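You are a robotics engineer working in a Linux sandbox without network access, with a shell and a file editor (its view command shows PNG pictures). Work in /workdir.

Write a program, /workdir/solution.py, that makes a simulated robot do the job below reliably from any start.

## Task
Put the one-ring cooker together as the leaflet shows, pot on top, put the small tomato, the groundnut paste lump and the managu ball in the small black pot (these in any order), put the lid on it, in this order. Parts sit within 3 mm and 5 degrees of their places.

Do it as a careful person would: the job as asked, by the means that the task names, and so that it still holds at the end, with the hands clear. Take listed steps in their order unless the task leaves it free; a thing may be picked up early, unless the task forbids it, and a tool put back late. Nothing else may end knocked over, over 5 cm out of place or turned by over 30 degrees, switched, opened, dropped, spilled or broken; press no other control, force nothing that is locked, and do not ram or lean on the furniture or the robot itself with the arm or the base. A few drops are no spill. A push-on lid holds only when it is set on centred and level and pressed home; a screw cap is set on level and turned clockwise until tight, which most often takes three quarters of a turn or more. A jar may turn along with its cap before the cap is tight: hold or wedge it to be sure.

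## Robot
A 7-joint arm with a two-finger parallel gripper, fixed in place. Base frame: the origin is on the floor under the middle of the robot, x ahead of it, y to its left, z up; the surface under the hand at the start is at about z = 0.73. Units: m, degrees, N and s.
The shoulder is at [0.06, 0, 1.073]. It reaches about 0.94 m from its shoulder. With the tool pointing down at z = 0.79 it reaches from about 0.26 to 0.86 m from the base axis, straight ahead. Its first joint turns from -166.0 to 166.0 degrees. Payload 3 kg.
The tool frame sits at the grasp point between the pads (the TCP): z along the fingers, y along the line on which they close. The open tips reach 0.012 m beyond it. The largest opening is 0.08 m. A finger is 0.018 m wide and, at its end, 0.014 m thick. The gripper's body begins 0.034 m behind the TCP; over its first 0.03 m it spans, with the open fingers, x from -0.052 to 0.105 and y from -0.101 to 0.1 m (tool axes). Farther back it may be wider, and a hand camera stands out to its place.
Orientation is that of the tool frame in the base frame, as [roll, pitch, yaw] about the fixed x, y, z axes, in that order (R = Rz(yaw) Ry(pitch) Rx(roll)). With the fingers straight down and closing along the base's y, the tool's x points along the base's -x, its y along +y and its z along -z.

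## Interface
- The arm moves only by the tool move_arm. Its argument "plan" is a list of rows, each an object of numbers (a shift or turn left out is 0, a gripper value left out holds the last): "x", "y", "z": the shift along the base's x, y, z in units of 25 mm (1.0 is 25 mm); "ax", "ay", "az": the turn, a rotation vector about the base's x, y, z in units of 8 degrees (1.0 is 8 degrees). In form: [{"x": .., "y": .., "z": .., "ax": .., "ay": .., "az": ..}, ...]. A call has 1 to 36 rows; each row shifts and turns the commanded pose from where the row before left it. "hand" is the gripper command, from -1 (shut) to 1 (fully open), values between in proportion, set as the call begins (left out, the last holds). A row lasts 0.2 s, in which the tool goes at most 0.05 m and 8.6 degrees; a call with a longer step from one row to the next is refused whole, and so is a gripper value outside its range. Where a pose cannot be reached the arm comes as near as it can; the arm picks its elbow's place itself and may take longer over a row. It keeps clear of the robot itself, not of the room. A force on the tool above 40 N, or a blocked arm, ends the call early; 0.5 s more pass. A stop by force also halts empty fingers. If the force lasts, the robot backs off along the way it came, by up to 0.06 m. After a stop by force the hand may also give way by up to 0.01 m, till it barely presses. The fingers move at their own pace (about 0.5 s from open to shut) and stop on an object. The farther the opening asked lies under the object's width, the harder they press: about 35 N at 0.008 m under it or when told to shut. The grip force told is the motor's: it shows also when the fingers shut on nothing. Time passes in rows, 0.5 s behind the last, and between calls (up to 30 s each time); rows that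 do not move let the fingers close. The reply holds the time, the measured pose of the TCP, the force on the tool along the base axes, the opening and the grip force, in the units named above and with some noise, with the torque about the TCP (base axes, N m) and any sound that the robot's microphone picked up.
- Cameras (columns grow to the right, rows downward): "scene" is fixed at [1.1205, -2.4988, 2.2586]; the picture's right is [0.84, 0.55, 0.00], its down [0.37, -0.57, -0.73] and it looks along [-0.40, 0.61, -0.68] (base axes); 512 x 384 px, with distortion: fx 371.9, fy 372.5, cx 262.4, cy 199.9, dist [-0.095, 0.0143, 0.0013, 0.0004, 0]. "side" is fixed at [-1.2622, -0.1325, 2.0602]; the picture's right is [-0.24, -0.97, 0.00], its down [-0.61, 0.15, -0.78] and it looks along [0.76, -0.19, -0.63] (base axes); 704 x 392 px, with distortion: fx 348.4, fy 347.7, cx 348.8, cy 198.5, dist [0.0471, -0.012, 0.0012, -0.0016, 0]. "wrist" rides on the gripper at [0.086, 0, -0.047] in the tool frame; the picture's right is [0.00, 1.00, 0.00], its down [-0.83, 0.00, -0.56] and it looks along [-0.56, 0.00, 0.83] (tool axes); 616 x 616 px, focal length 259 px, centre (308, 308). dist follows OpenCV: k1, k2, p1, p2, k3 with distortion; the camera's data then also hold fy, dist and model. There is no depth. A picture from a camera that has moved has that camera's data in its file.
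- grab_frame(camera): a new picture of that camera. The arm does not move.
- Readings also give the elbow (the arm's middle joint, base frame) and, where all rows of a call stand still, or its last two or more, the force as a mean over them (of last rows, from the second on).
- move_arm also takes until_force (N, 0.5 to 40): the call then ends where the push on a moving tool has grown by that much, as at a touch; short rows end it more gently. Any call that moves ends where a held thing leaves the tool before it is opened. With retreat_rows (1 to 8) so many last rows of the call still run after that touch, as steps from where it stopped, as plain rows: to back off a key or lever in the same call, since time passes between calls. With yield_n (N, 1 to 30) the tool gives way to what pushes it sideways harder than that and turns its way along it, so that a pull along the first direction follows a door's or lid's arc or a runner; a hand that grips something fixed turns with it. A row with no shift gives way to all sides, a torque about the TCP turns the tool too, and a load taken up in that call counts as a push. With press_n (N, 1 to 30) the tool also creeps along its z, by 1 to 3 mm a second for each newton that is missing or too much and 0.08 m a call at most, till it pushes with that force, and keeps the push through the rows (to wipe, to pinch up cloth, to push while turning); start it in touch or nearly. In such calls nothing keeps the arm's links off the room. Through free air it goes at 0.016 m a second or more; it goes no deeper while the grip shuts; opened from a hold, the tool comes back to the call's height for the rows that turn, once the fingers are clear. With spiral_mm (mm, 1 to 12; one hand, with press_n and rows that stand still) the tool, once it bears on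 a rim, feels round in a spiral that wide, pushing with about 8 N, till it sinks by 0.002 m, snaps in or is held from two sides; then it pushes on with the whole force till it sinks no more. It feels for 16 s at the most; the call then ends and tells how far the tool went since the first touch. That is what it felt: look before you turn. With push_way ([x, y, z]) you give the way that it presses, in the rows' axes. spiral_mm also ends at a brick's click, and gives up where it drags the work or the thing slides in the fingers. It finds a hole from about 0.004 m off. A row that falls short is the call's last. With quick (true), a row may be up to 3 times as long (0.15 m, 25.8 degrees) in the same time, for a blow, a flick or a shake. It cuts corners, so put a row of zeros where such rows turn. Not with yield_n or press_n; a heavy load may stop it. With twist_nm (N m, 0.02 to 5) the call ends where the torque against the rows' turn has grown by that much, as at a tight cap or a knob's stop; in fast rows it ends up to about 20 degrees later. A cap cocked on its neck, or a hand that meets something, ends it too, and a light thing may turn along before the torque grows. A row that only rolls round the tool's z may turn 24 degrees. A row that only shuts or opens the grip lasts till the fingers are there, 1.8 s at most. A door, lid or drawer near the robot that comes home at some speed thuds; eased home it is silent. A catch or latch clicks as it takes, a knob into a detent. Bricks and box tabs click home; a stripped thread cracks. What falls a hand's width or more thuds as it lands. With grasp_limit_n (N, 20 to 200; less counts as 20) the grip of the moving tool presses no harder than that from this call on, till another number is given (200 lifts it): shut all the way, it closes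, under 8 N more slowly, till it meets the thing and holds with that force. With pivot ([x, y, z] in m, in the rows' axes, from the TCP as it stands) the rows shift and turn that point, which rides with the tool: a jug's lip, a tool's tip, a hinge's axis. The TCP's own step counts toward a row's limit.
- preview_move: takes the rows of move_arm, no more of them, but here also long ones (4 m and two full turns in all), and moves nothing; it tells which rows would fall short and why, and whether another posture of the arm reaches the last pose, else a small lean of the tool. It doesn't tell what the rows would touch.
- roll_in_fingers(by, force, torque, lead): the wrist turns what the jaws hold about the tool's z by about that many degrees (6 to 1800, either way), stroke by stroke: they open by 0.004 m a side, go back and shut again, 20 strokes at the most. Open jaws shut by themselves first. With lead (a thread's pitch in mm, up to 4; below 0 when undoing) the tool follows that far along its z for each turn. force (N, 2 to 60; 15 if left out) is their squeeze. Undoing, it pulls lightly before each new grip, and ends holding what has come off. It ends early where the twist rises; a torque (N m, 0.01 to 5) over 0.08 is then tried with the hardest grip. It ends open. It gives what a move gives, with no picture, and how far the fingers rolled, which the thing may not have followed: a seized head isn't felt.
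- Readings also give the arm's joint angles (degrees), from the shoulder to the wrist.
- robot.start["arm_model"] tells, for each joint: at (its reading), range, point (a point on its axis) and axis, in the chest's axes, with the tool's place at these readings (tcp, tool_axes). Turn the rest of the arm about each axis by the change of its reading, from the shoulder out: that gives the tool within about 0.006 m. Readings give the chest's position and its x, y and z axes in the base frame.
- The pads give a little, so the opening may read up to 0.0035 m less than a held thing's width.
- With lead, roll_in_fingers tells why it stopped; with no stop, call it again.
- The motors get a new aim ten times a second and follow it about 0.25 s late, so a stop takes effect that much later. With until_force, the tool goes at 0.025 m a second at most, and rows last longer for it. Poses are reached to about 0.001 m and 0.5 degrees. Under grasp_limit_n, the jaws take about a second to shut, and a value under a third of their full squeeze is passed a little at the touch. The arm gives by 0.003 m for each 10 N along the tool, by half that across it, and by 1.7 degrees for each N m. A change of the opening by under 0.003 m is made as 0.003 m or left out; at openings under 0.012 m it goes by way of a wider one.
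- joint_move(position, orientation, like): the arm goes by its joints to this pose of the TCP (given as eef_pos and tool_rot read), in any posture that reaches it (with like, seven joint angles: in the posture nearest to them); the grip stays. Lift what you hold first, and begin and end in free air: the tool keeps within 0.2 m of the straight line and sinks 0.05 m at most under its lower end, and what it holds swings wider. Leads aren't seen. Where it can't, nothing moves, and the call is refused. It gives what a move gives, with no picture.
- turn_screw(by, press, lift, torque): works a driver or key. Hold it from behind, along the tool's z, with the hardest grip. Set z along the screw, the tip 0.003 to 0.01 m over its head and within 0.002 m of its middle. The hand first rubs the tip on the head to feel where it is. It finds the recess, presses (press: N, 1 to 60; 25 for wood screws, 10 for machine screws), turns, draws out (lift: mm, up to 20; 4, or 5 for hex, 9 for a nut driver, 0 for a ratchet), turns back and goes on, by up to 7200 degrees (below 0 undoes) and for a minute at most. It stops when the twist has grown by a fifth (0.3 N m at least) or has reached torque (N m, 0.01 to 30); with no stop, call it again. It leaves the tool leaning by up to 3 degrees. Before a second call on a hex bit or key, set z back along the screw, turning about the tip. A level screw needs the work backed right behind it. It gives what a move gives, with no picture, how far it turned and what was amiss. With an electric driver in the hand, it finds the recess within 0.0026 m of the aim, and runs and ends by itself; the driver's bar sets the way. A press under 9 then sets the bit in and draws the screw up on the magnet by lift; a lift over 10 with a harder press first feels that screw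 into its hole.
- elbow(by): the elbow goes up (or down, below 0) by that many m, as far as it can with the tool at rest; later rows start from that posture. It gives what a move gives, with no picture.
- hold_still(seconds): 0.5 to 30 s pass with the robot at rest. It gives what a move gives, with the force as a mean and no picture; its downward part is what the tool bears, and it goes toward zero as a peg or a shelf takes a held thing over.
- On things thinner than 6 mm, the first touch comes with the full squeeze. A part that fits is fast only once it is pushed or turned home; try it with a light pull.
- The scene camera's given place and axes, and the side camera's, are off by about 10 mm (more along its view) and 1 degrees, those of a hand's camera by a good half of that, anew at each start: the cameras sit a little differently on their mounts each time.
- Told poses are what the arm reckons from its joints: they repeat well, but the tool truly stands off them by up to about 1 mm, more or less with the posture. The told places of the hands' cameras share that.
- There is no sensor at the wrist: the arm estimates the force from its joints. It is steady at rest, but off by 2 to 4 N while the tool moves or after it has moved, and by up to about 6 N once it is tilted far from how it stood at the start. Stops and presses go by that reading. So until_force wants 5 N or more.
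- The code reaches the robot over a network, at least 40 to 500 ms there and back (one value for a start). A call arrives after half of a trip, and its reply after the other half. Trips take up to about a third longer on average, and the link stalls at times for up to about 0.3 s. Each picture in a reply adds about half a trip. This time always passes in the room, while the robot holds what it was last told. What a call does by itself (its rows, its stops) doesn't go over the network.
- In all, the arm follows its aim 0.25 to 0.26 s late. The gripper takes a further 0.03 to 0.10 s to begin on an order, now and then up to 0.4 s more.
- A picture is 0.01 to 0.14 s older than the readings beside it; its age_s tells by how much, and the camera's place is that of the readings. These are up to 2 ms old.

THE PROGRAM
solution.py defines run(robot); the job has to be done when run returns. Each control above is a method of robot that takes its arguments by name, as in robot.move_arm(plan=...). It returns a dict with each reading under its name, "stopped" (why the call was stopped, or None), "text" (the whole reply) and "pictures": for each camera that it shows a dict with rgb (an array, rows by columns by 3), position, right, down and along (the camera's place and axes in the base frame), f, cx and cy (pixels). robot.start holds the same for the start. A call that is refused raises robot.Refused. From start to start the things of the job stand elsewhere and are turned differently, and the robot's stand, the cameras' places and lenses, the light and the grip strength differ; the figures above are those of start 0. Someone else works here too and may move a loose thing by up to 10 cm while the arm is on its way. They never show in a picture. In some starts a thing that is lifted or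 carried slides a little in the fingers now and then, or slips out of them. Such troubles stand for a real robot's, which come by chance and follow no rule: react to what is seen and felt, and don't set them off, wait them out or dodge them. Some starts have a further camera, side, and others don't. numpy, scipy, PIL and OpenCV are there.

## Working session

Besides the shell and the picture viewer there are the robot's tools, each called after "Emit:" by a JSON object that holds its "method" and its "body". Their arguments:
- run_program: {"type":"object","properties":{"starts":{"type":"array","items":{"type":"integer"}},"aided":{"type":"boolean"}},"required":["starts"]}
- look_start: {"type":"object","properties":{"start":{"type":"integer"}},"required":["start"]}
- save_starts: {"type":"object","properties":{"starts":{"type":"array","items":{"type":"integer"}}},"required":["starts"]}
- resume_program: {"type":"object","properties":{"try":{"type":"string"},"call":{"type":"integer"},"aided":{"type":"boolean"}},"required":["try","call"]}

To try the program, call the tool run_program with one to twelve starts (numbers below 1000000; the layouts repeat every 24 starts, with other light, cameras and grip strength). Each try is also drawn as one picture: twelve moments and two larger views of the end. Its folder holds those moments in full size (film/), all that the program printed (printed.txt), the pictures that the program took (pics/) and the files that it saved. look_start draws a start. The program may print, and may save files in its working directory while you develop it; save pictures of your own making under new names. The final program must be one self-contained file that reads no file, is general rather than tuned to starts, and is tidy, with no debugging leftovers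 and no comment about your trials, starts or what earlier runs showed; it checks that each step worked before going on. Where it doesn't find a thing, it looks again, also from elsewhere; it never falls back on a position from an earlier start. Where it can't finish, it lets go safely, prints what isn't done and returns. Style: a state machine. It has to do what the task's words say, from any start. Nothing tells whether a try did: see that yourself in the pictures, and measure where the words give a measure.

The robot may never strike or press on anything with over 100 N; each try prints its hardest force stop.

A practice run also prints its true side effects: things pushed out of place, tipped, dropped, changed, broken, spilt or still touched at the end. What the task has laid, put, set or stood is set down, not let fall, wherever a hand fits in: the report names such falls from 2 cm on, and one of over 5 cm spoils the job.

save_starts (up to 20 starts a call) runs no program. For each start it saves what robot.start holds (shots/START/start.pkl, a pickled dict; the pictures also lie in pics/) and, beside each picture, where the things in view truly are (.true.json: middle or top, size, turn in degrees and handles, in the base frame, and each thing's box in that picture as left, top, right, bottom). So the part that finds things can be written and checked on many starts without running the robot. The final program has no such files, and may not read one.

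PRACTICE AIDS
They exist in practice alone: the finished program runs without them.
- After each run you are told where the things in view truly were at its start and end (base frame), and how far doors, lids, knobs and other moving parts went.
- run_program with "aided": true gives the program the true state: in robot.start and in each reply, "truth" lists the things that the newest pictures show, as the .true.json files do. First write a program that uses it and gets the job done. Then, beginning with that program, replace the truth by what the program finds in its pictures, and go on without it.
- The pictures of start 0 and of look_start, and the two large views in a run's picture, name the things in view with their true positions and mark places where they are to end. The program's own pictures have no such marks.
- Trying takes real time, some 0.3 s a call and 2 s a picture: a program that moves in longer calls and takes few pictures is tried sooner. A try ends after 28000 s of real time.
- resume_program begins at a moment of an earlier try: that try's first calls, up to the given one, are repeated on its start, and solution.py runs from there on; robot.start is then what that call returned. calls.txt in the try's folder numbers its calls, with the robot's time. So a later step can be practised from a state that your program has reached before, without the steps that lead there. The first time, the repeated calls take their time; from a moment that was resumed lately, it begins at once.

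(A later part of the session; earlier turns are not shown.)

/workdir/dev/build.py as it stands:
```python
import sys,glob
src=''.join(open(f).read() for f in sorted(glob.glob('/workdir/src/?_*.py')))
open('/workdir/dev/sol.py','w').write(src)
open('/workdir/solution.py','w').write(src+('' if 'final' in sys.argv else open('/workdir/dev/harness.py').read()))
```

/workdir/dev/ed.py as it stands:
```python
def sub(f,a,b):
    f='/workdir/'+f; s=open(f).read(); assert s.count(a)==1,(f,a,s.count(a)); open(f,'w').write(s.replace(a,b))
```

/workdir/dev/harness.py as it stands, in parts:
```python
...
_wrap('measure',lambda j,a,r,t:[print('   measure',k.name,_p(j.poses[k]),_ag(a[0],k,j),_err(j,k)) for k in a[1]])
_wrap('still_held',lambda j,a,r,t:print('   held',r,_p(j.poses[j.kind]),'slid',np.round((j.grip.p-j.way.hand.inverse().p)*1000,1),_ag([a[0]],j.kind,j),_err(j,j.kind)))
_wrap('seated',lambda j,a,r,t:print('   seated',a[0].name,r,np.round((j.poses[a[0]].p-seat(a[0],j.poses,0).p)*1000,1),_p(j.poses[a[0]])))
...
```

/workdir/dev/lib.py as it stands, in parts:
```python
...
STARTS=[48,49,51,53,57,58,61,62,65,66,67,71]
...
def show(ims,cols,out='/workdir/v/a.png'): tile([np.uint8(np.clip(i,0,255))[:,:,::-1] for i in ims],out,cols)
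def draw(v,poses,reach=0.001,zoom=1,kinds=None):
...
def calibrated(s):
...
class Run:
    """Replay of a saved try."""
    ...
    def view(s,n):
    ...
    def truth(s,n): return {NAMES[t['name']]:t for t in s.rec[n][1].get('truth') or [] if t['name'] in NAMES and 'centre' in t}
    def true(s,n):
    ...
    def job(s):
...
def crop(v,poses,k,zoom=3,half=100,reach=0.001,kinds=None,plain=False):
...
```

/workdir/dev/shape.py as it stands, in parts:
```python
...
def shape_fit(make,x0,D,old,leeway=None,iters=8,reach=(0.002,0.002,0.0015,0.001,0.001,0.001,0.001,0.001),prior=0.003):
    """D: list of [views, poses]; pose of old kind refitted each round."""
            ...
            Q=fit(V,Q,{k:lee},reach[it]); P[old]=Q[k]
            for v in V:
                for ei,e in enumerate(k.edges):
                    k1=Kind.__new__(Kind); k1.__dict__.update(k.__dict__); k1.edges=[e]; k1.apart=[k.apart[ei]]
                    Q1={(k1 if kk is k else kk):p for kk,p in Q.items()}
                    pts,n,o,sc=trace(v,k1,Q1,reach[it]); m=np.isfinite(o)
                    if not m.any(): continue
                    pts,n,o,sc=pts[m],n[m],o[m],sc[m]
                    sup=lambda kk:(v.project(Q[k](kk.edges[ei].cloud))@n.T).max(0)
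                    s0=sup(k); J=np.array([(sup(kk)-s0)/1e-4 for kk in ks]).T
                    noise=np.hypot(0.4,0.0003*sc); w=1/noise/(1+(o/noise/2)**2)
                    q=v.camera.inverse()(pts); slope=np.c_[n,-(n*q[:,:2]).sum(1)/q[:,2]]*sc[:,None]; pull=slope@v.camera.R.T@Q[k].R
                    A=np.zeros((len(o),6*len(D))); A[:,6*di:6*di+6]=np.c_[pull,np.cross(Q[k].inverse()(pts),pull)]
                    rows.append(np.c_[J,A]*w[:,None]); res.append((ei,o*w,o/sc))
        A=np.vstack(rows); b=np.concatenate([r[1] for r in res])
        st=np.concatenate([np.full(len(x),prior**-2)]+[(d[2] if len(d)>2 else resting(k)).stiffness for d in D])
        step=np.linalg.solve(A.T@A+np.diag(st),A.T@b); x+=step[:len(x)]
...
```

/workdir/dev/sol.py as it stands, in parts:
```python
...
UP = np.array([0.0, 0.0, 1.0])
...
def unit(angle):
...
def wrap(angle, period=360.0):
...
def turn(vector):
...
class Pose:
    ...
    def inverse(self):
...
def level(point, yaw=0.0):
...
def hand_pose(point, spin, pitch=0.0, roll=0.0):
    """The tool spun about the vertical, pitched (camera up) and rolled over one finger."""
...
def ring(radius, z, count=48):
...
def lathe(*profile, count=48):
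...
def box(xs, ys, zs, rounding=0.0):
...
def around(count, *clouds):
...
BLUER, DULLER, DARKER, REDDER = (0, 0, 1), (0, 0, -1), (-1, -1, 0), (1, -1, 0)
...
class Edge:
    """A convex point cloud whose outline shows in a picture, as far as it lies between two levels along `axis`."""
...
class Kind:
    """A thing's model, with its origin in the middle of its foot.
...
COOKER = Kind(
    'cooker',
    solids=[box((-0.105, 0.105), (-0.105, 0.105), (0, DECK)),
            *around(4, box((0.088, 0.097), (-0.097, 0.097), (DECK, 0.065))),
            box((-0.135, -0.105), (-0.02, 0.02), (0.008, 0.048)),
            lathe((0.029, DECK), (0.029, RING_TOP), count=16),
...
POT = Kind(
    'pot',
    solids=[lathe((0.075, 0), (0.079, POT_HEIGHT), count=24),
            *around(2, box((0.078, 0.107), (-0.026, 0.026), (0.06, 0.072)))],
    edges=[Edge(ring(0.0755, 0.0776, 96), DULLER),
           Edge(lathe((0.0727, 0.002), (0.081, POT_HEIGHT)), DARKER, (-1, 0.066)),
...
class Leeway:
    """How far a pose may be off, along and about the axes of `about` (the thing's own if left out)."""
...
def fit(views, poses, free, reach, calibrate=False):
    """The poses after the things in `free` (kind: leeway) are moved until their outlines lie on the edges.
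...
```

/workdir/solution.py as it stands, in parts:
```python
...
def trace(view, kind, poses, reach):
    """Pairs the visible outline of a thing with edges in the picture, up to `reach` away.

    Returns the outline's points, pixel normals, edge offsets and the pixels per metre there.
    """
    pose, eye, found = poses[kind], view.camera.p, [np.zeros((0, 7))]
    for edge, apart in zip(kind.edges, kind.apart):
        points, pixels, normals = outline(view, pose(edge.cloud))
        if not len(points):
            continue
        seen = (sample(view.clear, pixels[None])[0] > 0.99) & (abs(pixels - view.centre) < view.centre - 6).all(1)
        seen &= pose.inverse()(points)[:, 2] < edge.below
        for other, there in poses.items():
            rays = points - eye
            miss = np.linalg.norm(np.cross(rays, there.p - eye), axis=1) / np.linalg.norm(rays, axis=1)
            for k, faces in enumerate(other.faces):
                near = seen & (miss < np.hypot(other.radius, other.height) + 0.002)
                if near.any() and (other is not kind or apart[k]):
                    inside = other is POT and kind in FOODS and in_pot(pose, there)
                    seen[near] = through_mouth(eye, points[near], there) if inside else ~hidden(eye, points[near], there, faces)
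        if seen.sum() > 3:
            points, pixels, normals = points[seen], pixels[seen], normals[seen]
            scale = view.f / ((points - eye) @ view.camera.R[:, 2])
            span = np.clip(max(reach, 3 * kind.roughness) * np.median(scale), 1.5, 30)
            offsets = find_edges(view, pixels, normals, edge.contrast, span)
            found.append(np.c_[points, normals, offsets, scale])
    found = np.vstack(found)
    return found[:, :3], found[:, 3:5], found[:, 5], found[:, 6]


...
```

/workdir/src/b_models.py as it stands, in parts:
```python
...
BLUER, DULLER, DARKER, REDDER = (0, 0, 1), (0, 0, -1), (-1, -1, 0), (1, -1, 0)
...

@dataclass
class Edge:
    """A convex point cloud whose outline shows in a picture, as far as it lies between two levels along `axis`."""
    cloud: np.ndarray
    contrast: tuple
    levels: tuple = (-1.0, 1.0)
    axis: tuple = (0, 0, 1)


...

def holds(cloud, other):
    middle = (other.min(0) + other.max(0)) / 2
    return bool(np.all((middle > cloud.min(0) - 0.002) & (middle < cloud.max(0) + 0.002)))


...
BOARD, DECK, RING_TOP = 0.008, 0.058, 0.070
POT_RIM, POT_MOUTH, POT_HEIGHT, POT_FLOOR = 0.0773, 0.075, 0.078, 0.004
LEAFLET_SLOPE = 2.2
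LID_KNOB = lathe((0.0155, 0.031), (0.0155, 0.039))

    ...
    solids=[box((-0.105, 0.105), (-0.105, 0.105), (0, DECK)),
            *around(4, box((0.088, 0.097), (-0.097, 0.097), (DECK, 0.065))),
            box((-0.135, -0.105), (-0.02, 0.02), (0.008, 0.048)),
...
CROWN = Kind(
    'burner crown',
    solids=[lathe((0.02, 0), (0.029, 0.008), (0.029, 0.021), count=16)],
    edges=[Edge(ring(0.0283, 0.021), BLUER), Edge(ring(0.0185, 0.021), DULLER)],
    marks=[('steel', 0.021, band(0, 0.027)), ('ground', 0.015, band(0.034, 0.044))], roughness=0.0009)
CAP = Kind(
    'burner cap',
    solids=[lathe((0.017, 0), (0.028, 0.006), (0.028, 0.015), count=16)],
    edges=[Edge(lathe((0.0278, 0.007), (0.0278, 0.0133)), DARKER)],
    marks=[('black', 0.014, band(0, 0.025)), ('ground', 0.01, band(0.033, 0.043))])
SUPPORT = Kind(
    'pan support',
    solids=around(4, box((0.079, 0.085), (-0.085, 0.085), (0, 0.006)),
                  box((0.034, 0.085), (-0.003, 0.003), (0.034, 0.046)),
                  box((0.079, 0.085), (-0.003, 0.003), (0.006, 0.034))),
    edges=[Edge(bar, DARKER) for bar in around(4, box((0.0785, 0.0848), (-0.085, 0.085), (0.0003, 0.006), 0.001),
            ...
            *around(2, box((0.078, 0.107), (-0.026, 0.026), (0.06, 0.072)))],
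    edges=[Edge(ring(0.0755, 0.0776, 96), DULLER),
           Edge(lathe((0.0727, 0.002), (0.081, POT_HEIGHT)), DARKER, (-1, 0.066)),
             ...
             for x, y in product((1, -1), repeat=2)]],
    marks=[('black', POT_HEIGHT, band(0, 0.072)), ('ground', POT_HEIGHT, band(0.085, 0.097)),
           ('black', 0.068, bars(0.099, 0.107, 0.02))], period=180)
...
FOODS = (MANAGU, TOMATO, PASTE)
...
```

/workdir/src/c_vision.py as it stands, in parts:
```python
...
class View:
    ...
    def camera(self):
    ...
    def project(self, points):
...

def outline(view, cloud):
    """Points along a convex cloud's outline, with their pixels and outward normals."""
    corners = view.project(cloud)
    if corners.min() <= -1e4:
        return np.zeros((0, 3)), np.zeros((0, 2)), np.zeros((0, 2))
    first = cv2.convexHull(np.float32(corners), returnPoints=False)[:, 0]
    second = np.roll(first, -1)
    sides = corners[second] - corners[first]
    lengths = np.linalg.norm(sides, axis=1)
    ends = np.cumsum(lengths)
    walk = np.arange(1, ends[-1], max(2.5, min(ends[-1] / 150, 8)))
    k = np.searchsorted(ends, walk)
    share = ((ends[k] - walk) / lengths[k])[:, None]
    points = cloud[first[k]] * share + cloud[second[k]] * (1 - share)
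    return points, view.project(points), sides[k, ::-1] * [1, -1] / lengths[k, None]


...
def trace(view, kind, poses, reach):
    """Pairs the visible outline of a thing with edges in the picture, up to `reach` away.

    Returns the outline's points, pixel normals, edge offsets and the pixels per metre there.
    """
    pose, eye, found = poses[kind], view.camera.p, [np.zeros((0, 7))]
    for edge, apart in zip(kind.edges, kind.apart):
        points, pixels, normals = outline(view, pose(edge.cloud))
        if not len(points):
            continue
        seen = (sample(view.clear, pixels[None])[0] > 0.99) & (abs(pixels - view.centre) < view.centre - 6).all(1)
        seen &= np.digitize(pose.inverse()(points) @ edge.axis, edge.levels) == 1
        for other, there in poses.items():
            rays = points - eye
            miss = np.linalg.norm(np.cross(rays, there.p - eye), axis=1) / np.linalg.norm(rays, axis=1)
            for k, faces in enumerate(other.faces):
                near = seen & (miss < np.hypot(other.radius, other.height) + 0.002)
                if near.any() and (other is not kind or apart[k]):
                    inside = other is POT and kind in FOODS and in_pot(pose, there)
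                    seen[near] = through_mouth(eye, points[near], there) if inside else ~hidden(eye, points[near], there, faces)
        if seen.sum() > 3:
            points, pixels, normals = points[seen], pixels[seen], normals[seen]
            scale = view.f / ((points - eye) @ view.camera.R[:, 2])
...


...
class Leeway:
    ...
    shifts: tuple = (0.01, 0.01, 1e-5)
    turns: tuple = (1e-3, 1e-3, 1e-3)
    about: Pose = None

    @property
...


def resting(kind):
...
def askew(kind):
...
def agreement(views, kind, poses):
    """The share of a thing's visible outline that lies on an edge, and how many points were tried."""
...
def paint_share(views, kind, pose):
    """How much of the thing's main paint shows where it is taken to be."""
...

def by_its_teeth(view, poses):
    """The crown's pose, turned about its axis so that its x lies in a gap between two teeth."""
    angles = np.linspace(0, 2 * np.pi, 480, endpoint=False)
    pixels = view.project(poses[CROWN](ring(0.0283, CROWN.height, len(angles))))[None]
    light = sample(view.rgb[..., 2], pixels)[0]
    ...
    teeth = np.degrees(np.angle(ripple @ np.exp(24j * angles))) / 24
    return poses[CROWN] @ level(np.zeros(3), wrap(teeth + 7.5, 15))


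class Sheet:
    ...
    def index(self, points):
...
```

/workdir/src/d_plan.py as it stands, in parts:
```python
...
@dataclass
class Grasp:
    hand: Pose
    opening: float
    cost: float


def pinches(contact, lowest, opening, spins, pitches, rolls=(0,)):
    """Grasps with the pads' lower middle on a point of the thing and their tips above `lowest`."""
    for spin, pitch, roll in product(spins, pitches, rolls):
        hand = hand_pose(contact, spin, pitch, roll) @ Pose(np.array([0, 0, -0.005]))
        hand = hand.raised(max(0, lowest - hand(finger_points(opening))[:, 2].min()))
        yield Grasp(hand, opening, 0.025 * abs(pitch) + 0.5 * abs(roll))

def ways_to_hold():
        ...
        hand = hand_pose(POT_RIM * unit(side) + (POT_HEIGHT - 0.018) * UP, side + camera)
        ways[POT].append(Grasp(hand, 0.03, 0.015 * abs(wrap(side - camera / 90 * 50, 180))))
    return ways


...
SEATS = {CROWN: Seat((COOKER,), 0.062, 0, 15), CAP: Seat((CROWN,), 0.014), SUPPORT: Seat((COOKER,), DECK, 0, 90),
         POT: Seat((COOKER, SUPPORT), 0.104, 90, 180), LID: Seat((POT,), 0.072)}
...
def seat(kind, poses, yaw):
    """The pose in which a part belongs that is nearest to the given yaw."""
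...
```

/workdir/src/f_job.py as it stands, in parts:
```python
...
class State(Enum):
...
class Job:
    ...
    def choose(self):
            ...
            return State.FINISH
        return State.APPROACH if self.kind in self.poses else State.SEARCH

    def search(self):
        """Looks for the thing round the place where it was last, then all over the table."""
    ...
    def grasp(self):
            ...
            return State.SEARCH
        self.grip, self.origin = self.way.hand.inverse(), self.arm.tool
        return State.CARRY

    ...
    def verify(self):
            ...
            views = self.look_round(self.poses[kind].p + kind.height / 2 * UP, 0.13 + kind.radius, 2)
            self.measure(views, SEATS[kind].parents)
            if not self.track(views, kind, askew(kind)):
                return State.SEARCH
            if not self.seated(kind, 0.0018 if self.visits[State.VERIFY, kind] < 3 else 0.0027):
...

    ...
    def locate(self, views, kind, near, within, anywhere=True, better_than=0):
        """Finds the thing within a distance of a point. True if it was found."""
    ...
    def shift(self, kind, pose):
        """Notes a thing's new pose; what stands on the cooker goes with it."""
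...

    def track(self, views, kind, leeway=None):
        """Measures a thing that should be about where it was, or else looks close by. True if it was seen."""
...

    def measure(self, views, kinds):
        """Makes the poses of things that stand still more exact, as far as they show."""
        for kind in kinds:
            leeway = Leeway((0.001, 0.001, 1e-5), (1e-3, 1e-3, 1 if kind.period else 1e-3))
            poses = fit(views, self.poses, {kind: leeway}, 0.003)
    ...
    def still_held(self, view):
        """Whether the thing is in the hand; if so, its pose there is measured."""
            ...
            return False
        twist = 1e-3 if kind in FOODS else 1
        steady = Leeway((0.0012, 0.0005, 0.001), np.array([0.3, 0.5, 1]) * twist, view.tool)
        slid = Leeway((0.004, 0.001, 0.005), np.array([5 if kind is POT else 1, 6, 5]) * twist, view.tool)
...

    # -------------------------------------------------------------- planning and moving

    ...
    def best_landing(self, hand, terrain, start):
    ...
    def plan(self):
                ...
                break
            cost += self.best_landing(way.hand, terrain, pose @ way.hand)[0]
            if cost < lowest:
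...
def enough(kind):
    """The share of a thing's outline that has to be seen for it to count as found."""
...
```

View /workdir/v/a.png

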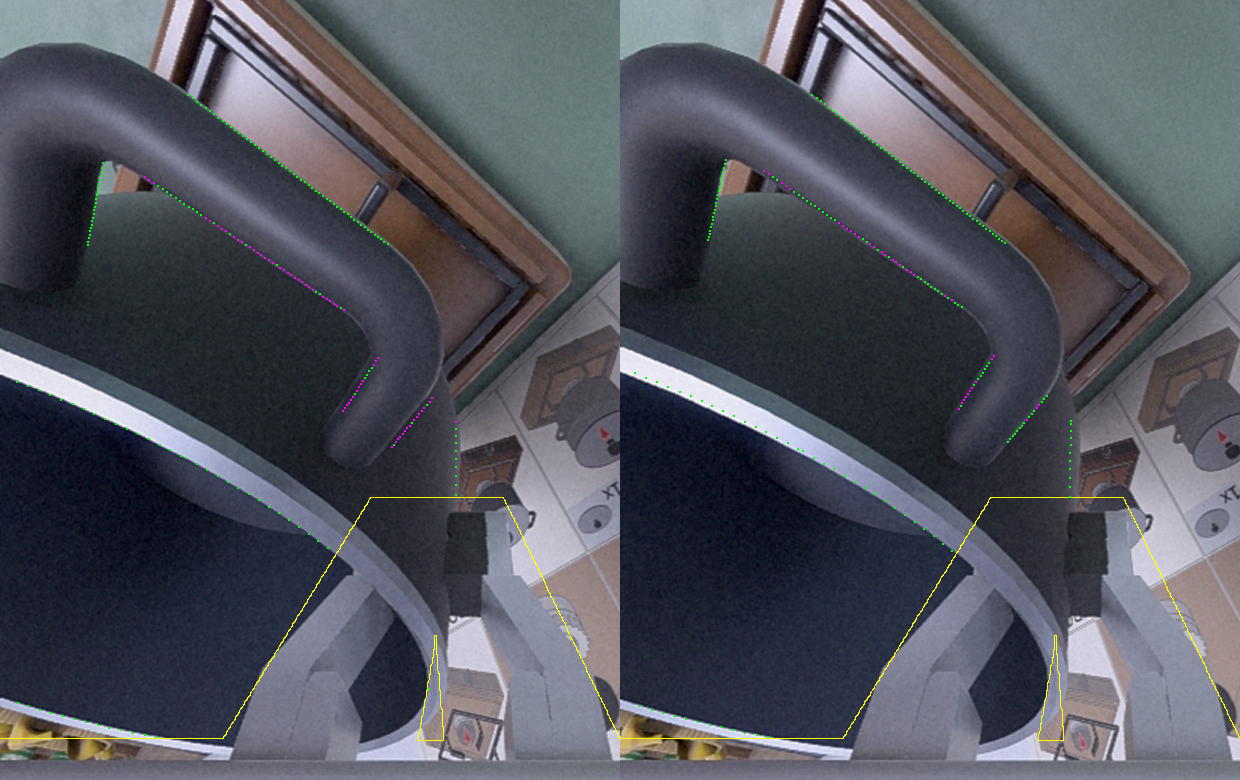

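```bash
cd /workdir/dev; python3 - <<'E'
from ed import sub
sub('src/c_vision.py',"    walk = np.arange(1, ends[-1], max(2.5, min(ends[-1] / 150, 8)))\n","    walk = np.arange(1, ends[-1], np.clip(0.002 * view.f / np.linalg.norm(cloud - view.camera.p, axis=1).min(), 2.5, 6))\n")
E
cat > t_c.py <<'E'
from shape import *
r=Run('16:75')
def make(rr,rz,ro,zo):
    E=[Edge(ring(rr,rz,96),DULLER),Edge(ring(ro,zo,96),BLUER)]+POT.edges[1:]
    return Kind('pot',POT.solids,E,POT.marks,180)
D=[]
for ns in ((101,103),(117,119,121,123)):
    P=dict(r.poses); P.update(r.true(ns[0])); P={k:p for k,p in P.items() if k in (POT,COOKER)}
    D.append([[r.view(n) for n in ns],P])
k=shape_fit(make,[0.0755,0.0776,0.0785,0.078],D,POT,iters=5)
ims=[]
for d in D[:2]:
    print(agreement(d[0],k,{k:d[1][POT]}),agreement(d[0],POT,{POT:d[1][POT]}))
    for v in d[0][1:2] if d is D[0] else d[0][3:]: ims.append(draw(v,{k:d[1][POT]},0.001,2,[k])[300:1000,:660])
show(ims,2)
E
python3 t_c.py
```

```text
[75.46, 77.8, 79.37, 77.81]
  edge 0 912 [-0.28  0.01  0.21]
  edge 1 886 [-0.52  0.02  0.46]
  edge 2 133 [-1.7  -0.31  0.72]
  edge 3 123 [-0.46 -0.01  0.13]
  edge 4 93 [-0.3  -0.03  0.23]
  edge 5 51 [-0.25 -0.04  0.34]
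  edge 6 48 [-0.12  0.05  1.17]
  edge 7 18 [-0.52 -0.19  0.22]
  edge 8 26 [-0.03  0.04  0.15]
(np.float64(0.8992443324937027), 794) (np.float64(0.9375), 480)
(np.float64(0.8646986469864698), 1626) (np.float64(0.8677354709418837), 998)
```

View /workdir/v/a.png

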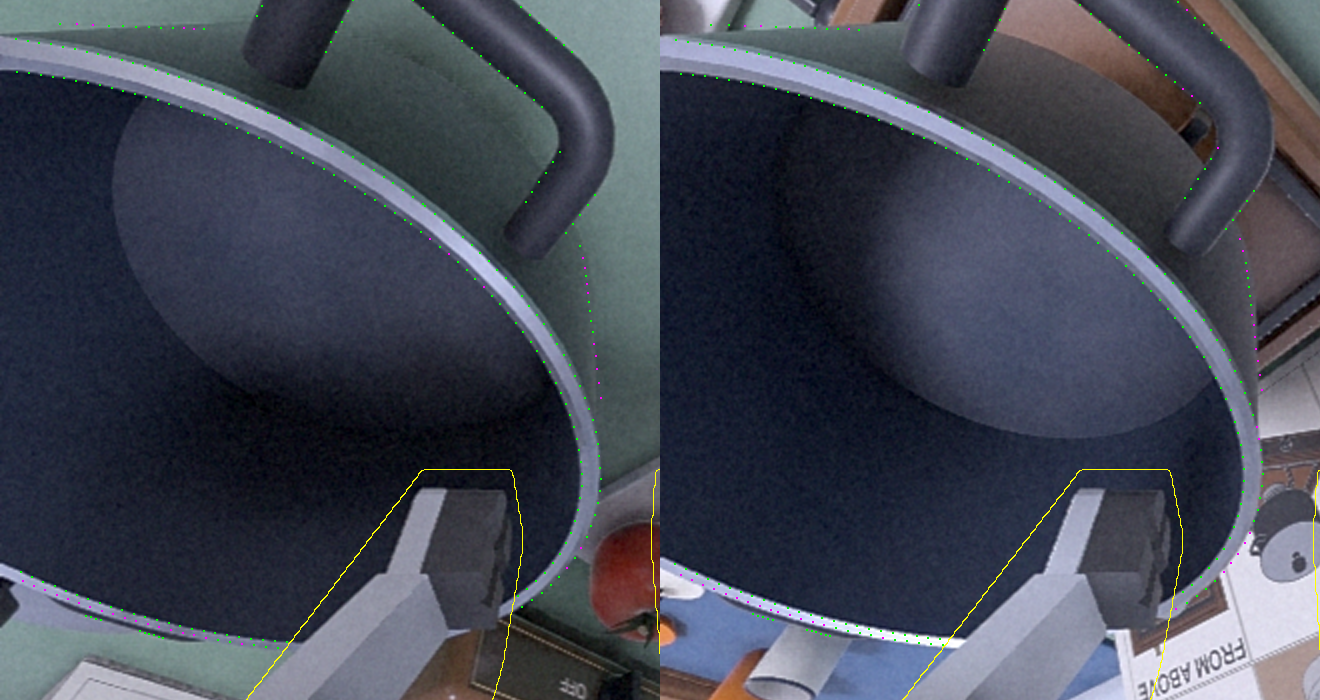

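```bash
cd /workdir/dev; python3 - <<'E'
from ed import sub
s=open('/workdir/src/b_models.py').read()
a=s.index('    """A convex point cloud whose outline'); b=s.index('def holds')
s=s[:a]+'''    """A convex point cloud whose outline, moved out by `swell`, shows in a picture up to the height `below`."""
    cloud: np.ndarray
    contrast: tuple
    swell: float = 0.0
    below: float = 1.0


'''+s[b:]
a=s.index('    edges=[Edge(ring(0.0755'); b=s.index("    marks=[('black', POT_HEIGHT")
s=s[:a]+'''    edges=[Edge(ring(0.0775, 0.077, 96), DULLER, swell=-0.002),
           Edge(lathe((0.0727, 0.002), (0.081, POT_HEIGHT)), DARKER, below=0.066),
           *[Edge(np.array(wire), DARKER, swell=0.0043) for wire in around(2, *POT_HANDLE)]],
'''+s[b:]
s=s.replace("LEAFLET_SLOPE = 2.2\n","""POT_HANDLE = ([(0.083, -0.0219, 0.066), (0.095, -0.0213, 0.0664)], [(0.103, -0.011, 0.0669), (0.103, 0.011, 0.0669)],
              [(0.095, 0.0213, 0.0664), (0.083, 0.0219, 0.066)])
LEAFLET_SLOPE = 2.2
""").replace("Edge(np.array(wire), DARKER","Edge(wire, DARKER")
open('/workdir/src/b_models.py','w').write(s)
sub('src/c_vision.py',"        seen &= np.digitize(pose.inverse()(points) @ edge.axis, edge.levels) == 1\n","        seen &= pose.inverse()(points)[:, 2] < edge.below\n")
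sub('src/c_vision.py',"def outline(view, cloud):","def outline(view, cloud, swell):")
sub('src/c_vision.py',"outline(view, pose(edge.cloud))","outline(view, pose(edge.cloud), edge.swell)")
sub('src/c_vision.py',"""    return points, view.project(points), sides[k, ::-1] * [1, -1] / lengths[k, None]
""","""    outward = np.cross(cloud[second[k]] - cloud[first[k]], points - view.camera.p)
    points += swell * outward / np.linalg.norm(outward, axis=1, keepdims=True)
    return points, view.project(points), sides[k, ::-1] * [1, -1] / lengths[k, None]
""")
sub('dev/shape.py',"sup=lambda kk:(v.project(Q[k](kk.edges[ei].cloud))@n.T).max(0)","sup=lambda kk:(v.project(Q[k](kk.edges[ei].cloud))@n.T).max(0)+kk.edges[ei].swell*sc")
E
cat > t_c.py <<'E'
from shape import *
r=Run('16:75')
def make(rr,rz,sw,b0,b1,b2):
    E=[Edge(ring(rr,rz,96),DULLER,-sw),Edge(lathe((b0,0.0005),(b1,0.008),(b2,POT_HEIGHT)),DARKER,below=0.066)]+POT.edges[2:]
    return Kind('pot',POT.solids,E,POT.marks,180)
D=[]
for ns in ((101,103),(117,119,121,123)):
    P=dict(r.poses); P.update(r.true(ns[0])); P={k:p for k,p in P.items() if k in (POT,COOKER)}
    D.append([[r.view(n) for n in ns],P])
for s in STARTS[:6]:
    V,P,T,L=calibrated(s); D.append([[v for v in V if v.tag in('near','far','close')],{k:P[k] for k in (POT,COOKER)}])
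k=shape_fit(make,[0.0775,0.077,0.002,0.07,0.074,0.080],D,POT,iters=8)
ims=[]
for d in D:
    print('%.2f/%d'%agreement(d[0],k,{k:d[1][POT]}),end=' ')
for d in D[:2]:
    for v in d[0][1:2] if d is D[0] else d[0][3:]: ims.append(draw(v,{k:d[1][POT]},0.001,1.5,[k])[140:750,:520])
show(ims,2)
E
python3 t_c.py
```

```text
[75.84, 77.57, 0.32, 71.59, 74.57, 80.03]
  edge 0 3929 [-0.77 -0.02  0.7 ]
  edge 1 1761 [-1.04  0.02  1.07]
  edge 2 134 [-0.5   0.01  0.87]
  edge 3 343 [-0.75 -0.11  0.27]
  edge 4 142 [-0.45 -0.07  0.4 ]
  edge 5 128 [-0.74 -0.19  0.21]
  edge 6 349 [-0.76 -0.11  0.31]
  edge 7 152 [-0.66 -0.02  0.4 ]
0.94/500 0.86/1011 0.92/1124 0.86/844 0.80/1032 0.89/900 0.69/940 0.87/1015 
```

View /workdir/v/a.png

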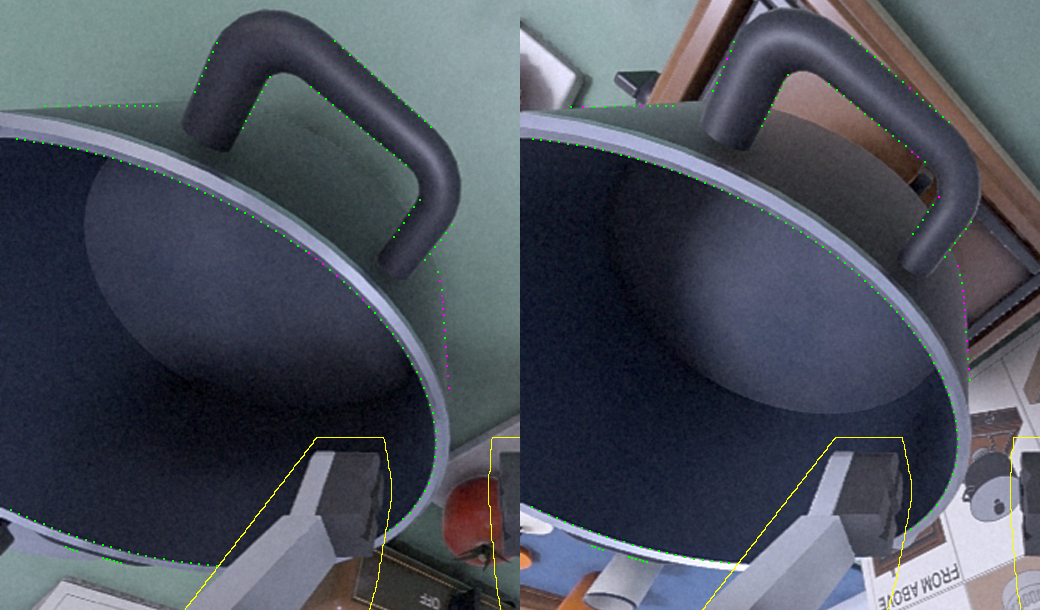

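```bash
cd /workdir/dev; python3 - <<'E'
from ed import sub
sub('src/b_models.py',"Edge(ring(0.0775, 0.077, 96), DULLER, swell=-0.002)","Edge(ring(0.0755, 0.0776, 96), DULLER)")
sub('src/b_models.py',"Edge(lathe((0.0727, 0.002), (0.081, POT_HEIGHT)), DARKER, below=0.066)","Edge(lathe((0.0716, 0.0005), (0.0746, 0.008), (0.08, POT_HEIGHT)), DARKER, below=0.066)")
sub('src/b_models.py',"swell=0.0043","swell=0.0042")
E
cat > t_a.py <<'E'
from lib import *
r=Run('16:75'); ims=[]
def rv(p): return np.round(Rotation.from_matrix(p.R).as_rotvec(degrees=True),1)
for n,side in ((108,130),(129,310),(133,310),(140,310),(148,310)):
    v=r.view(n); t=r.truth(n)[POT]
    hand=hand_pose(POT_RIM * unit(side) + (POT_HEIGHT - 0.018) * UP, side -90)
    g=hand.inverse(); rim=Pose(np.array([0,0,-0.018]))
    slid = Leeway((0.004, 0.001, 0.005), np.array([5, 6, 5]), v.tool)
    for a,b in product((0,-5),(0,5,-5)):
        P={POT:v.tool@rim@Pose(np.zeros(3),turn([a,0,b]))@rim.inverse()@g}
        Q=fit([v], fit([v], P, {POT: slid}, 0.006 + 0.08 * POT.radius), {POT: slid}, 0.003)
        d=v.tool.inverse()@Q[POT]@hand
        print(n,a,b,'%.2f/%d'%agreement([v],POT,Q),np.round((Q[POT]([0,0,0.039])-t['centre'])*1000,1),round(wrap(Q[POT].yaw-t['yaw'],180),1),round(Q[POT].tilt,1),t['tilt'],'|',np.round(d.p*1000,1),rv(d))
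E
python3 t_a.py
```

```text
108 0 0 0.91/160 [ 0.5 -0.6  0.5] -0.2 5.0 5 | [ 1.4  2.2 -0.6] [-5.2  0.4 -4.8]
108 0 5 0.69/138 [15.2 -6.9 17.7] -13.4 4.8 5 | [-1.6 -1.9 -4.8] [ 4.5 -0.9  8.3]
108 0 -5 0.91/160 [ 0.5 -0.6  0.5] -0.2 5.0 5 | [ 1.4  2.2 -0.6] [-5.2  0.4 -4.8]
108 -5 0 0.92/160 [ 0.4 -0.6  0.5] -0.2 5.1 5 | [ 1.5  2.3 -0.7] [-5.2  0.3 -4.9]
108 -5 5 0.68/162 [ 10.  -10.8   5.6] -10.9 4.8 5 | [-0.2  2.4 -2.5] [-3.   3.8  5.8]
108 -5 -5 0.92/160 [ 0.4 -0.6  0.5] -0.2 5.0 5 | [ 1.4  2.3 -0.7] [-5.2  0.4 -4.9]
129 0 0 0.76/155 [0.6 0.5 0.2] -0.8 4.9 5 | [-0.8  2.  -0.8] [-5.   0.3 -2.2]
129 0 5 0.67/159 [-9.6  7.   3.6] -8.3 3.9 5 | [-0.4 -0.7 -0.3] [-2.2  3.5  5.2]
129 0 -5 0.62/171 [-1.9  3.1 -3.8] 2.9 7.1 5 | [6.5 0.7 0.9] [-6.6  3.  -6. ]
129 -5 0 0.79/156 [-5.2  7.1  3.2] -5.8 4.4 5 | [ 0.5  2.4 -2.2] [-3.8  2.5  2.7]
129 -5 5 0.67/163 [-7.7 10.   4.5] -8.7 4.6 5 | [ 0.1  2.2 -2.5] [-3.2  3.5  5.6]
129 -5 -5 0.77/155 [0.6 0.5 0.2] -0.8 4.9 5 | [-0.8  2.1 -0.8] [-5.   0.3 -2.3]
133 0 0 0.78/152 [-0.2 -0.  -0. ] -1.4 5.0 5 | [-0.7  1.9 -0.8] [-4.9  0.1 -2.2]
133 0 5 0.64/161 [-11.5   8.4   4.2] -9.9 4.2 5 | [ 0.1 -0.4 -0.8] [-2.   3.7  6.4]
133 0 -5 0.57/174 [-2.7  2.3 -3.9] 0.3 6.9 5 | [3.6 0.8 1.2] [-6.3  2.8 -3.9]
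133 -5 0 0.78/154 [ 0.6  0.  -0. ] -0.9 5.2 5 | [-0.5  2.4 -1.1] [-5.2 -0.1 -2.7]
133 -5 5 0.72/163 [-8.1  8.9  4. ] -8.2 4.5 5 | [ 0.8  2.2 -2.4] [-3.2  3.2  4.6]
133 -5 -5 0.79/154 [ 0.5  0.  -0. ] -1.0 5.2 5 | [-0.6  2.4 -1. ] [-5.1 -0.  -2.6]
140 0 0 0.79/153 [-0.   0.1  0.2] -1.4 5.3 5 | [-0.7  1.9 -0.7] [-5.1  0.1 -2.2]
140 0 5 0.61/168 [-12.3  12.4  -0.6] -11.1 8.3 5 | [0.9 0.1 0.9] [-4.8  7.   7.4]
140 0 -5 0.76/154 [-0.3  0.1  0.1] -1.6 5.3 5 | [-0.8  1.6 -0.7] [-5.1  0.1 -2. ]
140 -5 0 0.79/154 [0.4 0.2 0.2] -1.2 5.4 5 | [-0.6  2.2 -0.9] [-5.2  0.  -2.5]
140 -5 5 0.70/167 [-9.3 10.1  4.7] -9.4 4.5 5 | [ 0.9  2.  -2.5] [-3.   3.6  5.7]
140 -5 -5 0.79/154 [0.4 0.2 0.2] -1.2 5.4 5 | [-0.6  2.2 -0.9] [-5.1  0.  -2.5]
148 0 0 0.78/152 [ 0.1 -0.   0.1] -1.1 5.3 5 | [-0.6  2.1 -0.8] [-5.   0.1 -2.4]
148 0 5 0.61/166 [-13.3  10.6   5.5] -11.4 5.1 5 | [ 0.8 -0.2 -1.2] [-1.7  4.5  7.8]
148 0 -5 0.65/170 [-3.   3.7 -5.6] -1.8 8.7 5 | [1.4 1.1 2. ] [-7.2  4.2 -1.7]
148 -5 0 0.79/152 [ 0.1 -0.   0.1] -1.1 5.3 5 | [-0.6  2.1 -0.8] [-5.   0.1 -2.5]
148 -5 5 0.57/168 [-9.5 10.5  5.2] -11.2 5.0 5 | [-1.2  2.1 -2.7] [-2.9  3.7  7.6]
148 -5 -5 0.79/151 [0.4 0.  0.1] -1.0 5.4 5 | [-0.5  2.3 -0.9] [-5.1 -0.  -2.6]
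```

```bash
cd /workdir/dev; python3 - <<'E'
from ed import sub
sub('src/b_models.py',"*around(4, box((0.088, 0.097), (-0.097, 0.097), (DECK, 0.065))),","*around(4, box((0.083, 0.097), (-0.097, 0.097), (DECK, 0.064))),")
sub('src/c_vision.py','''def by_its_teeth(view, poses):''','''def best_fit(views, poses, kind, guesses):
    """Fits a thing from each guess (pose, leeway, reach, doubt): the share of its outline and the pose of the best."""
    found = []
    for pose, leeway, reach, doubt in guesses:
        fitted = fit(views, poses | {kind: pose}, {kind: leeway}, reach)
        if reach > 0.006:
            fitted = fit(views, fitted, {kind: leeway}, 0.003)
        share = agreement(views, kind, fitted)[0]
        found.append((share - doubt, share, fitted[kind]))
    return max(found, key=lambda option: option[0])[1:]


def by_its_teeth(view, poses):''')
sub('src/c_vision.py','''def by_its_teeth(view, poses):
    """The crown's pose, turned about its axis so that its x lies in a gap between two teeth."""
    angles = np.linspace(0, 2 * np.pi, 480, endpoint=False)
    pixels = view.project(poses[CROWN](ring(''','''def by_its_teeth(view, crown):
    """The crown's pose, turned about its axis so that its x lies in a gap between two teeth."""
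    angles = np.linspace(0, 2 * np.pi, 480, endpoint=False)
    pixels = view.project(crown(ring(''')
sub('src/c_vision.py',"return poses[CROWN] @ level(","return crown @ level(")
s=open('/workdir/src/f_job.py').read()
a=s.index("        twist = 1e-3 if kind in FOODS else 1\n"); b=s.index("    # -------------------------------------------------------------- planning")
s=s[:a]+'''        give = {POT: (2, 0.5, 4), **dict.fromkeys(FOODS, NO_TURN)}.get(kind, (0.3, 0.5, 1))
        steady = Leeway((0.0012, 0.0008, 0.001), give, view.tool)
        slid = Leeway((0.004, 0.001, 0.005), NO_TURN if kind in FOODS else (give[0], 6, 5), view.tool)
        guesses = [(view.tool @ level(np.zeros(3), twist) @ self.grip, *trial)
                   for twist in ((0, -4, 4) if kind is POT else (0,))
                   for trial in ((steady, 0.002, 0), (slid, 0.006 + 0.08 * kind.radius, 0.12))]
        share, pose = best_fit([view], self.poses, kind, guesses)
        if kind in FOODS and self.arm.squeeze < 0.5 and paint_share([view], kind, pose) < 0.2:
            return False
        if share > enough(kind) - 0.15:
            self.poses[kind] = by_its_teeth(view, pose) if kind is CROWN else pose
            self.grip = view.tool.inverse() @ self.poses[kind]
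        return True

'''+s[b:]
a=s.index("    def track(self"); b=s.index("    def measure(self")
s=s[:a]+'''    def track(self, views, kind):
        """Measures a thing that should be about where it was, or else looks close by. True if it was seen."""
        guesses = [(self.poses[kind], resting(kind), 0.006, 0), (self.poses[kind], askew(kind), 0.006, 0.08)]
        share, pose = best_fit(views, self.poses, kind, guesses[:len(views)])
        share *= paint_share(views, kind, pose) > 0.2
        if share < 0.75 and self.locate(views, kind, self.poses[kind].p, 0.13, len(views) > 1, better_than=share + 0.1):
            return True
        if share > enough(kind):
            self.shift(kind, pose)
        return share > enough(kind)

'''+s[b:]
s=s.replace('''            self.measure(views, SEATS[kind].parents)
            if not self.track(views, kind, askew(kind)):''','''            self.measure(views, SEATS[kind].parents)
            self.poses[kind] = level([*self.poses[kind].p[:2], seat(kind, self.poses, 0).p[2]], self.poses[kind].yaw)
            if not self.track(views, kind):''')
s=s.replace('''                return State.APPROACH
            self.poses[kind] = level([*self.poses[kind].p[:2], seat(kind, self.poses, 0).p[2]], self.poses[kind].yaw)
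''','''                return State.APPROACH
''')
s=s.replace("self.grip, self.origin = self.way.hand.inverse(), self.arm.tool","self.grip, self.origin = self.way.grip, self.arm.tool")
s=s.replace("cost += self.best_landing(way.hand, terrain, pose @ way.hand)[0]","cost += self.best_landing(way.grip.inverse(), terrain, pose @ way.hand)[0]")
s=s.replace("leeway = Leeway((0.001, 0.001, 1e-5), (1e-3, 1e-3, 1 if kind.period else 1e-3))","leeway = Leeway((0.001, 0.001, 1e-5), (1e-3, 1e-3, 1) if kind.period else NO_TURN)")
open('/workdir/src/f_job.py','w').write(s)
sub('src/c_vision.py','''@dataclass
class Leeway:''','''NO_TURN = (1e-3, 1e-3, 1e-3)


@dataclass
class Leeway:''')
sub('src/c_vision.py',"    turns: tuple = (1e-3, 1e-3, 1e-3)\n","    turns: tuple = NO_TURN\n")
sub('src/d_plan.py','''class Grasp:
    hand: Pose
    opening: float
    cost: float
''','''class Grasp:
    """The hand's pose in a thing's frame; once lifted, the thing sags by an angle about the tool's x."""
    hand: Pose
    opening: float
    cost: float
    sag: float = 0

    @property
    def grip(self):
        pivot = Pose(np.array([0, 0, -0.022]))
        return pivot @ Pose(np.zeros(3), turn([self.sag, 0, 0])) @ pivot.inverse() @ self.hand.inverse()
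''')
sub('src/d_plan.py',"0.015 * abs(wrap(side - camera / 90 * 50, 180))))","0.015 * abs(wrap(side - camera / 90 * 50, 180)), 5.1 * np.sign(camera)))")
sub('dev/harness.py',"j.way.hand.inverse().p","j.way.grip.p")
E
cat > t_a.py <<'E'
from lib import *
r=Run('16:75'); j=r.job(); j.kind=POT
def rv(p): return np.round(Rotation.from_matrix(p.R).as_rotvec(degrees=True),1)
for w in j.ways[POT][:2]: print(w.sag,w.hand.inverse().p,w.grip.p)
for n,side in ((108,130),(110,130),(129,310),(133,310),(140,310),(148,310)):
    v=r.view(n); t=r.truth(n)[POT]; j.arm.opening=v.opening
    hand=hand_pose(POT_RIM * unit(side) + (POT_HEIGHT - 0.018) * UP, side -90)
    j.grip=Grasp(hand,0,0,-5.1).grip; j.poses={POT:v.tool@j.grip}; t0=time.time()
    j.still_held(v); Q=j.poses; d=v.tool.inverse()@Q[POT]@hand
    print(n,'%.2f/%d'%agreement([v],POT,Q),np.round((Q[POT]([0,0,0.039])-t['centre'])*1000,1),round(wrap(Q[POT].yaw-t['yaw'],180),1),round(Q[POT].tilt,1),t['tilt'],'|',np.round(d.p*1000,1),rv(d),round(time.time()-t0,1))
ims=[]
for ns in ((77,79),(97,99)):
    j=r.job(); V=[r.view(n) for n in ns]; T=r.true(ns[0]); j.poses.update({k:T[k] for k in (CROWN,CAP,SUPPORT)}); j.measure(V,[COOKER])
    j.poses[SUPPORT].p[:2]+=0.001
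    print(j.track(V,SUPPORT),j.poses[SUPPORT].p-T[SUPPORT].p,j.poses[SUPPORT].yaw,j.poses[SUPPORT].tilt,agreement(V,SUPPORT,j.poses))
ims=[crop(v,j.poses,SUPPORT,2,150,kinds=[SUPPORT,COOKER]) for v in V]; show(ims,2)
E
python3 t_a.py
```

```text
5.1 [-1.48497756e-17  7.73000000e-02  6.00000000e-02] [-1.48497756e-17  6.97046420e-02  6.65468965e-02]
-5.1 [ 1.48497756e-17 -7.73000000e-02  6.00000000e-02] [ 1.48497756e-17 -6.97046420e-02  6.65468965e-02]
108 0.91/159 [ 0.6 -0.5  0.4] -0.3 5.0 5 | [ 1.3  2.2 -0.6] [-5.2  0.3 -4.8] 0.4
110 0.94/163 [ 0.4 -0.5  0.5] 0.1 4.6 5 | [ 1.4  2.3 -0.7] [-5.3  0.3 -4.8] 0.4
129 0.80/154 [0.6 0.5 0.1] -0.2 4.9 5 | [ 0.   2.  -0.8] [-5.   0.3 -2.9] 0.4
133 0.77/155 [-0.3 -0.1 -0.1] -0.8 4.9 5 | [-0.   1.8 -0.6] [-4.9  0.1 -2.8] 0.4
140 0.79/155 [0.3 0.1 0.2] -0.7 5.3 5 | [ 0.1  2.  -0.7] [-5.1  0.1 -3. ] 0.4
148 0.75/154 [ 0.  -0.   0.1] -0.6 5.2 5 | [ 0.2  2.  -0.7] [-4.9  0.1 -3. ] 0.4
True [-2.50783473e-04 -9.68210896e-04 -4.85491284e-07] 0.22863073253293706 1.7075472925031877e-06 (np.float64(0.8778004073319755), 491)
True [ 7.41256345e-05 -8.02134695e-04 -2.92084392e-07] 0.13044717295849984 1.2074182697257333e-06 (np.float64(0.8647540983606558), 488)
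```

View /workdir/v/a.png

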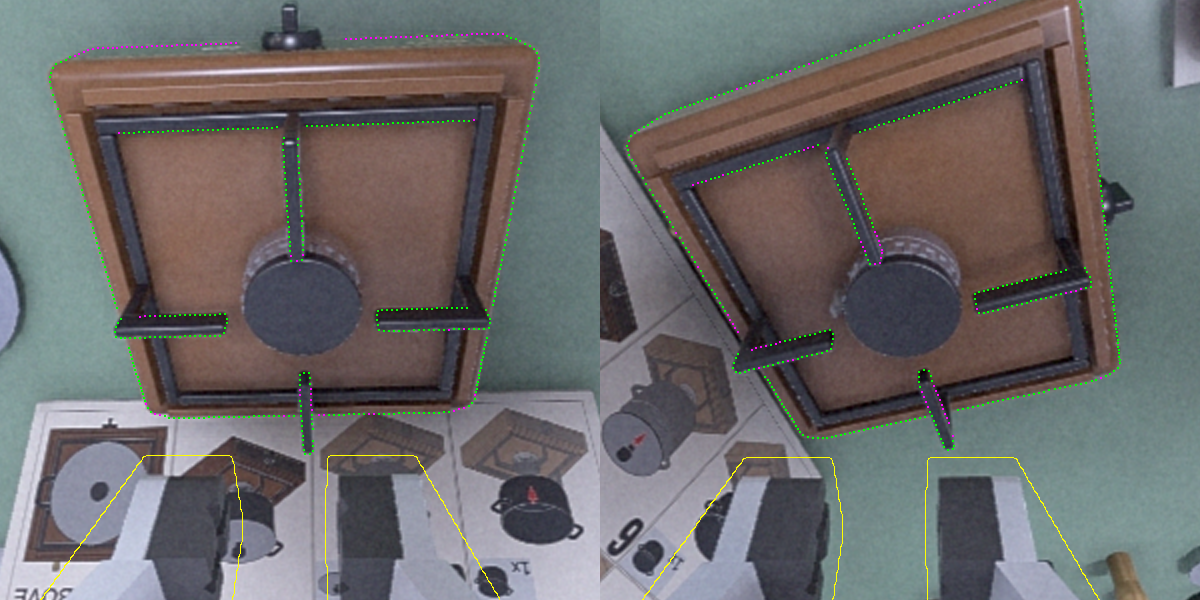

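```bash
cd /workdir; python3 dev/build.py
```

```text
(no output)
```

Emit:
{"method": "run_program", "body": {"starts": [75], "aided": true}}

```text
start 75: the program ran to its end; ended at 425 s after 206 calls; force stops 0; side effects: none; picture: runs/017_start75/film.png
truly, at the start (base frame, m): burner crown middle [0.825, 0.255, 0.74], turned 168.0 degrees; little burner cap middle [0.728, 0.209, 0.737], turned -28.0 degrees; square pan support middle [0.539, 0.245, 0.753], turned 12.0 degrees; small black pot middle [0.536, -0.255, 0.769], turned -173.0 degrees; small tomato middle [0.56, -0.091, 0.757], turned -73.0 degrees; groundnut paste lump middle [0.4, -0.082, 0.755], turned 177.0 degrees; managu ball middle [0.481, -0.086, 0.758], turned 177.0 degrees; steel pot lid middle [0.771, -0.287, 0.75], turned -91.0 degrees; upper burr middle [0.565, 0.415, 0.74], turned -90.0 degrees; crank grip middle [0.655, 0.39, 0.758], turned -90.0 degrees; lower burr middle [0.565, 0.505, 0.737], turned -90.0 degrees; prep board middle [0.48, -0.087, 0.734], turned 177.0 degrees; spacer collar middle [0.655, 0.455, 0.745], turned -90.0 degrees
truly, at the end (base frame, m): burner crown middle [0.75, -0.02, 0.802], turned -135.0 degrees; little burner cap middle [0.75, -0.019, 0.813], turned -43.0 degrees; square pan support middle [0.75, -0.02, 0.811], turned 0.0 degrees; small black pot middle [0.751, -0.019, 0.873], turned -90.0 degrees; small tomato middle [0.73, -0.044, 0.857], turned -23.0 degrees; pot top [0.751, -0.019, 0.838], turned -90.0 degrees; groundnut paste lump middle [0.735, 0.009, 0.855], turned 118.0 degrees; managu ball middle [0.79, -0.021, 0.858], turned 177.0 degrees; steel pot lid middle [0.751, -0.019, 0.926], turned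 -91.0 degrees; prep board middle [0.48, -0.087, 0.734], turned 177.0 degrees; one-ring cooker middle [0.748, -0.02, 0.769], turned -90.0 degrees
done 8 calls 206 {}
```

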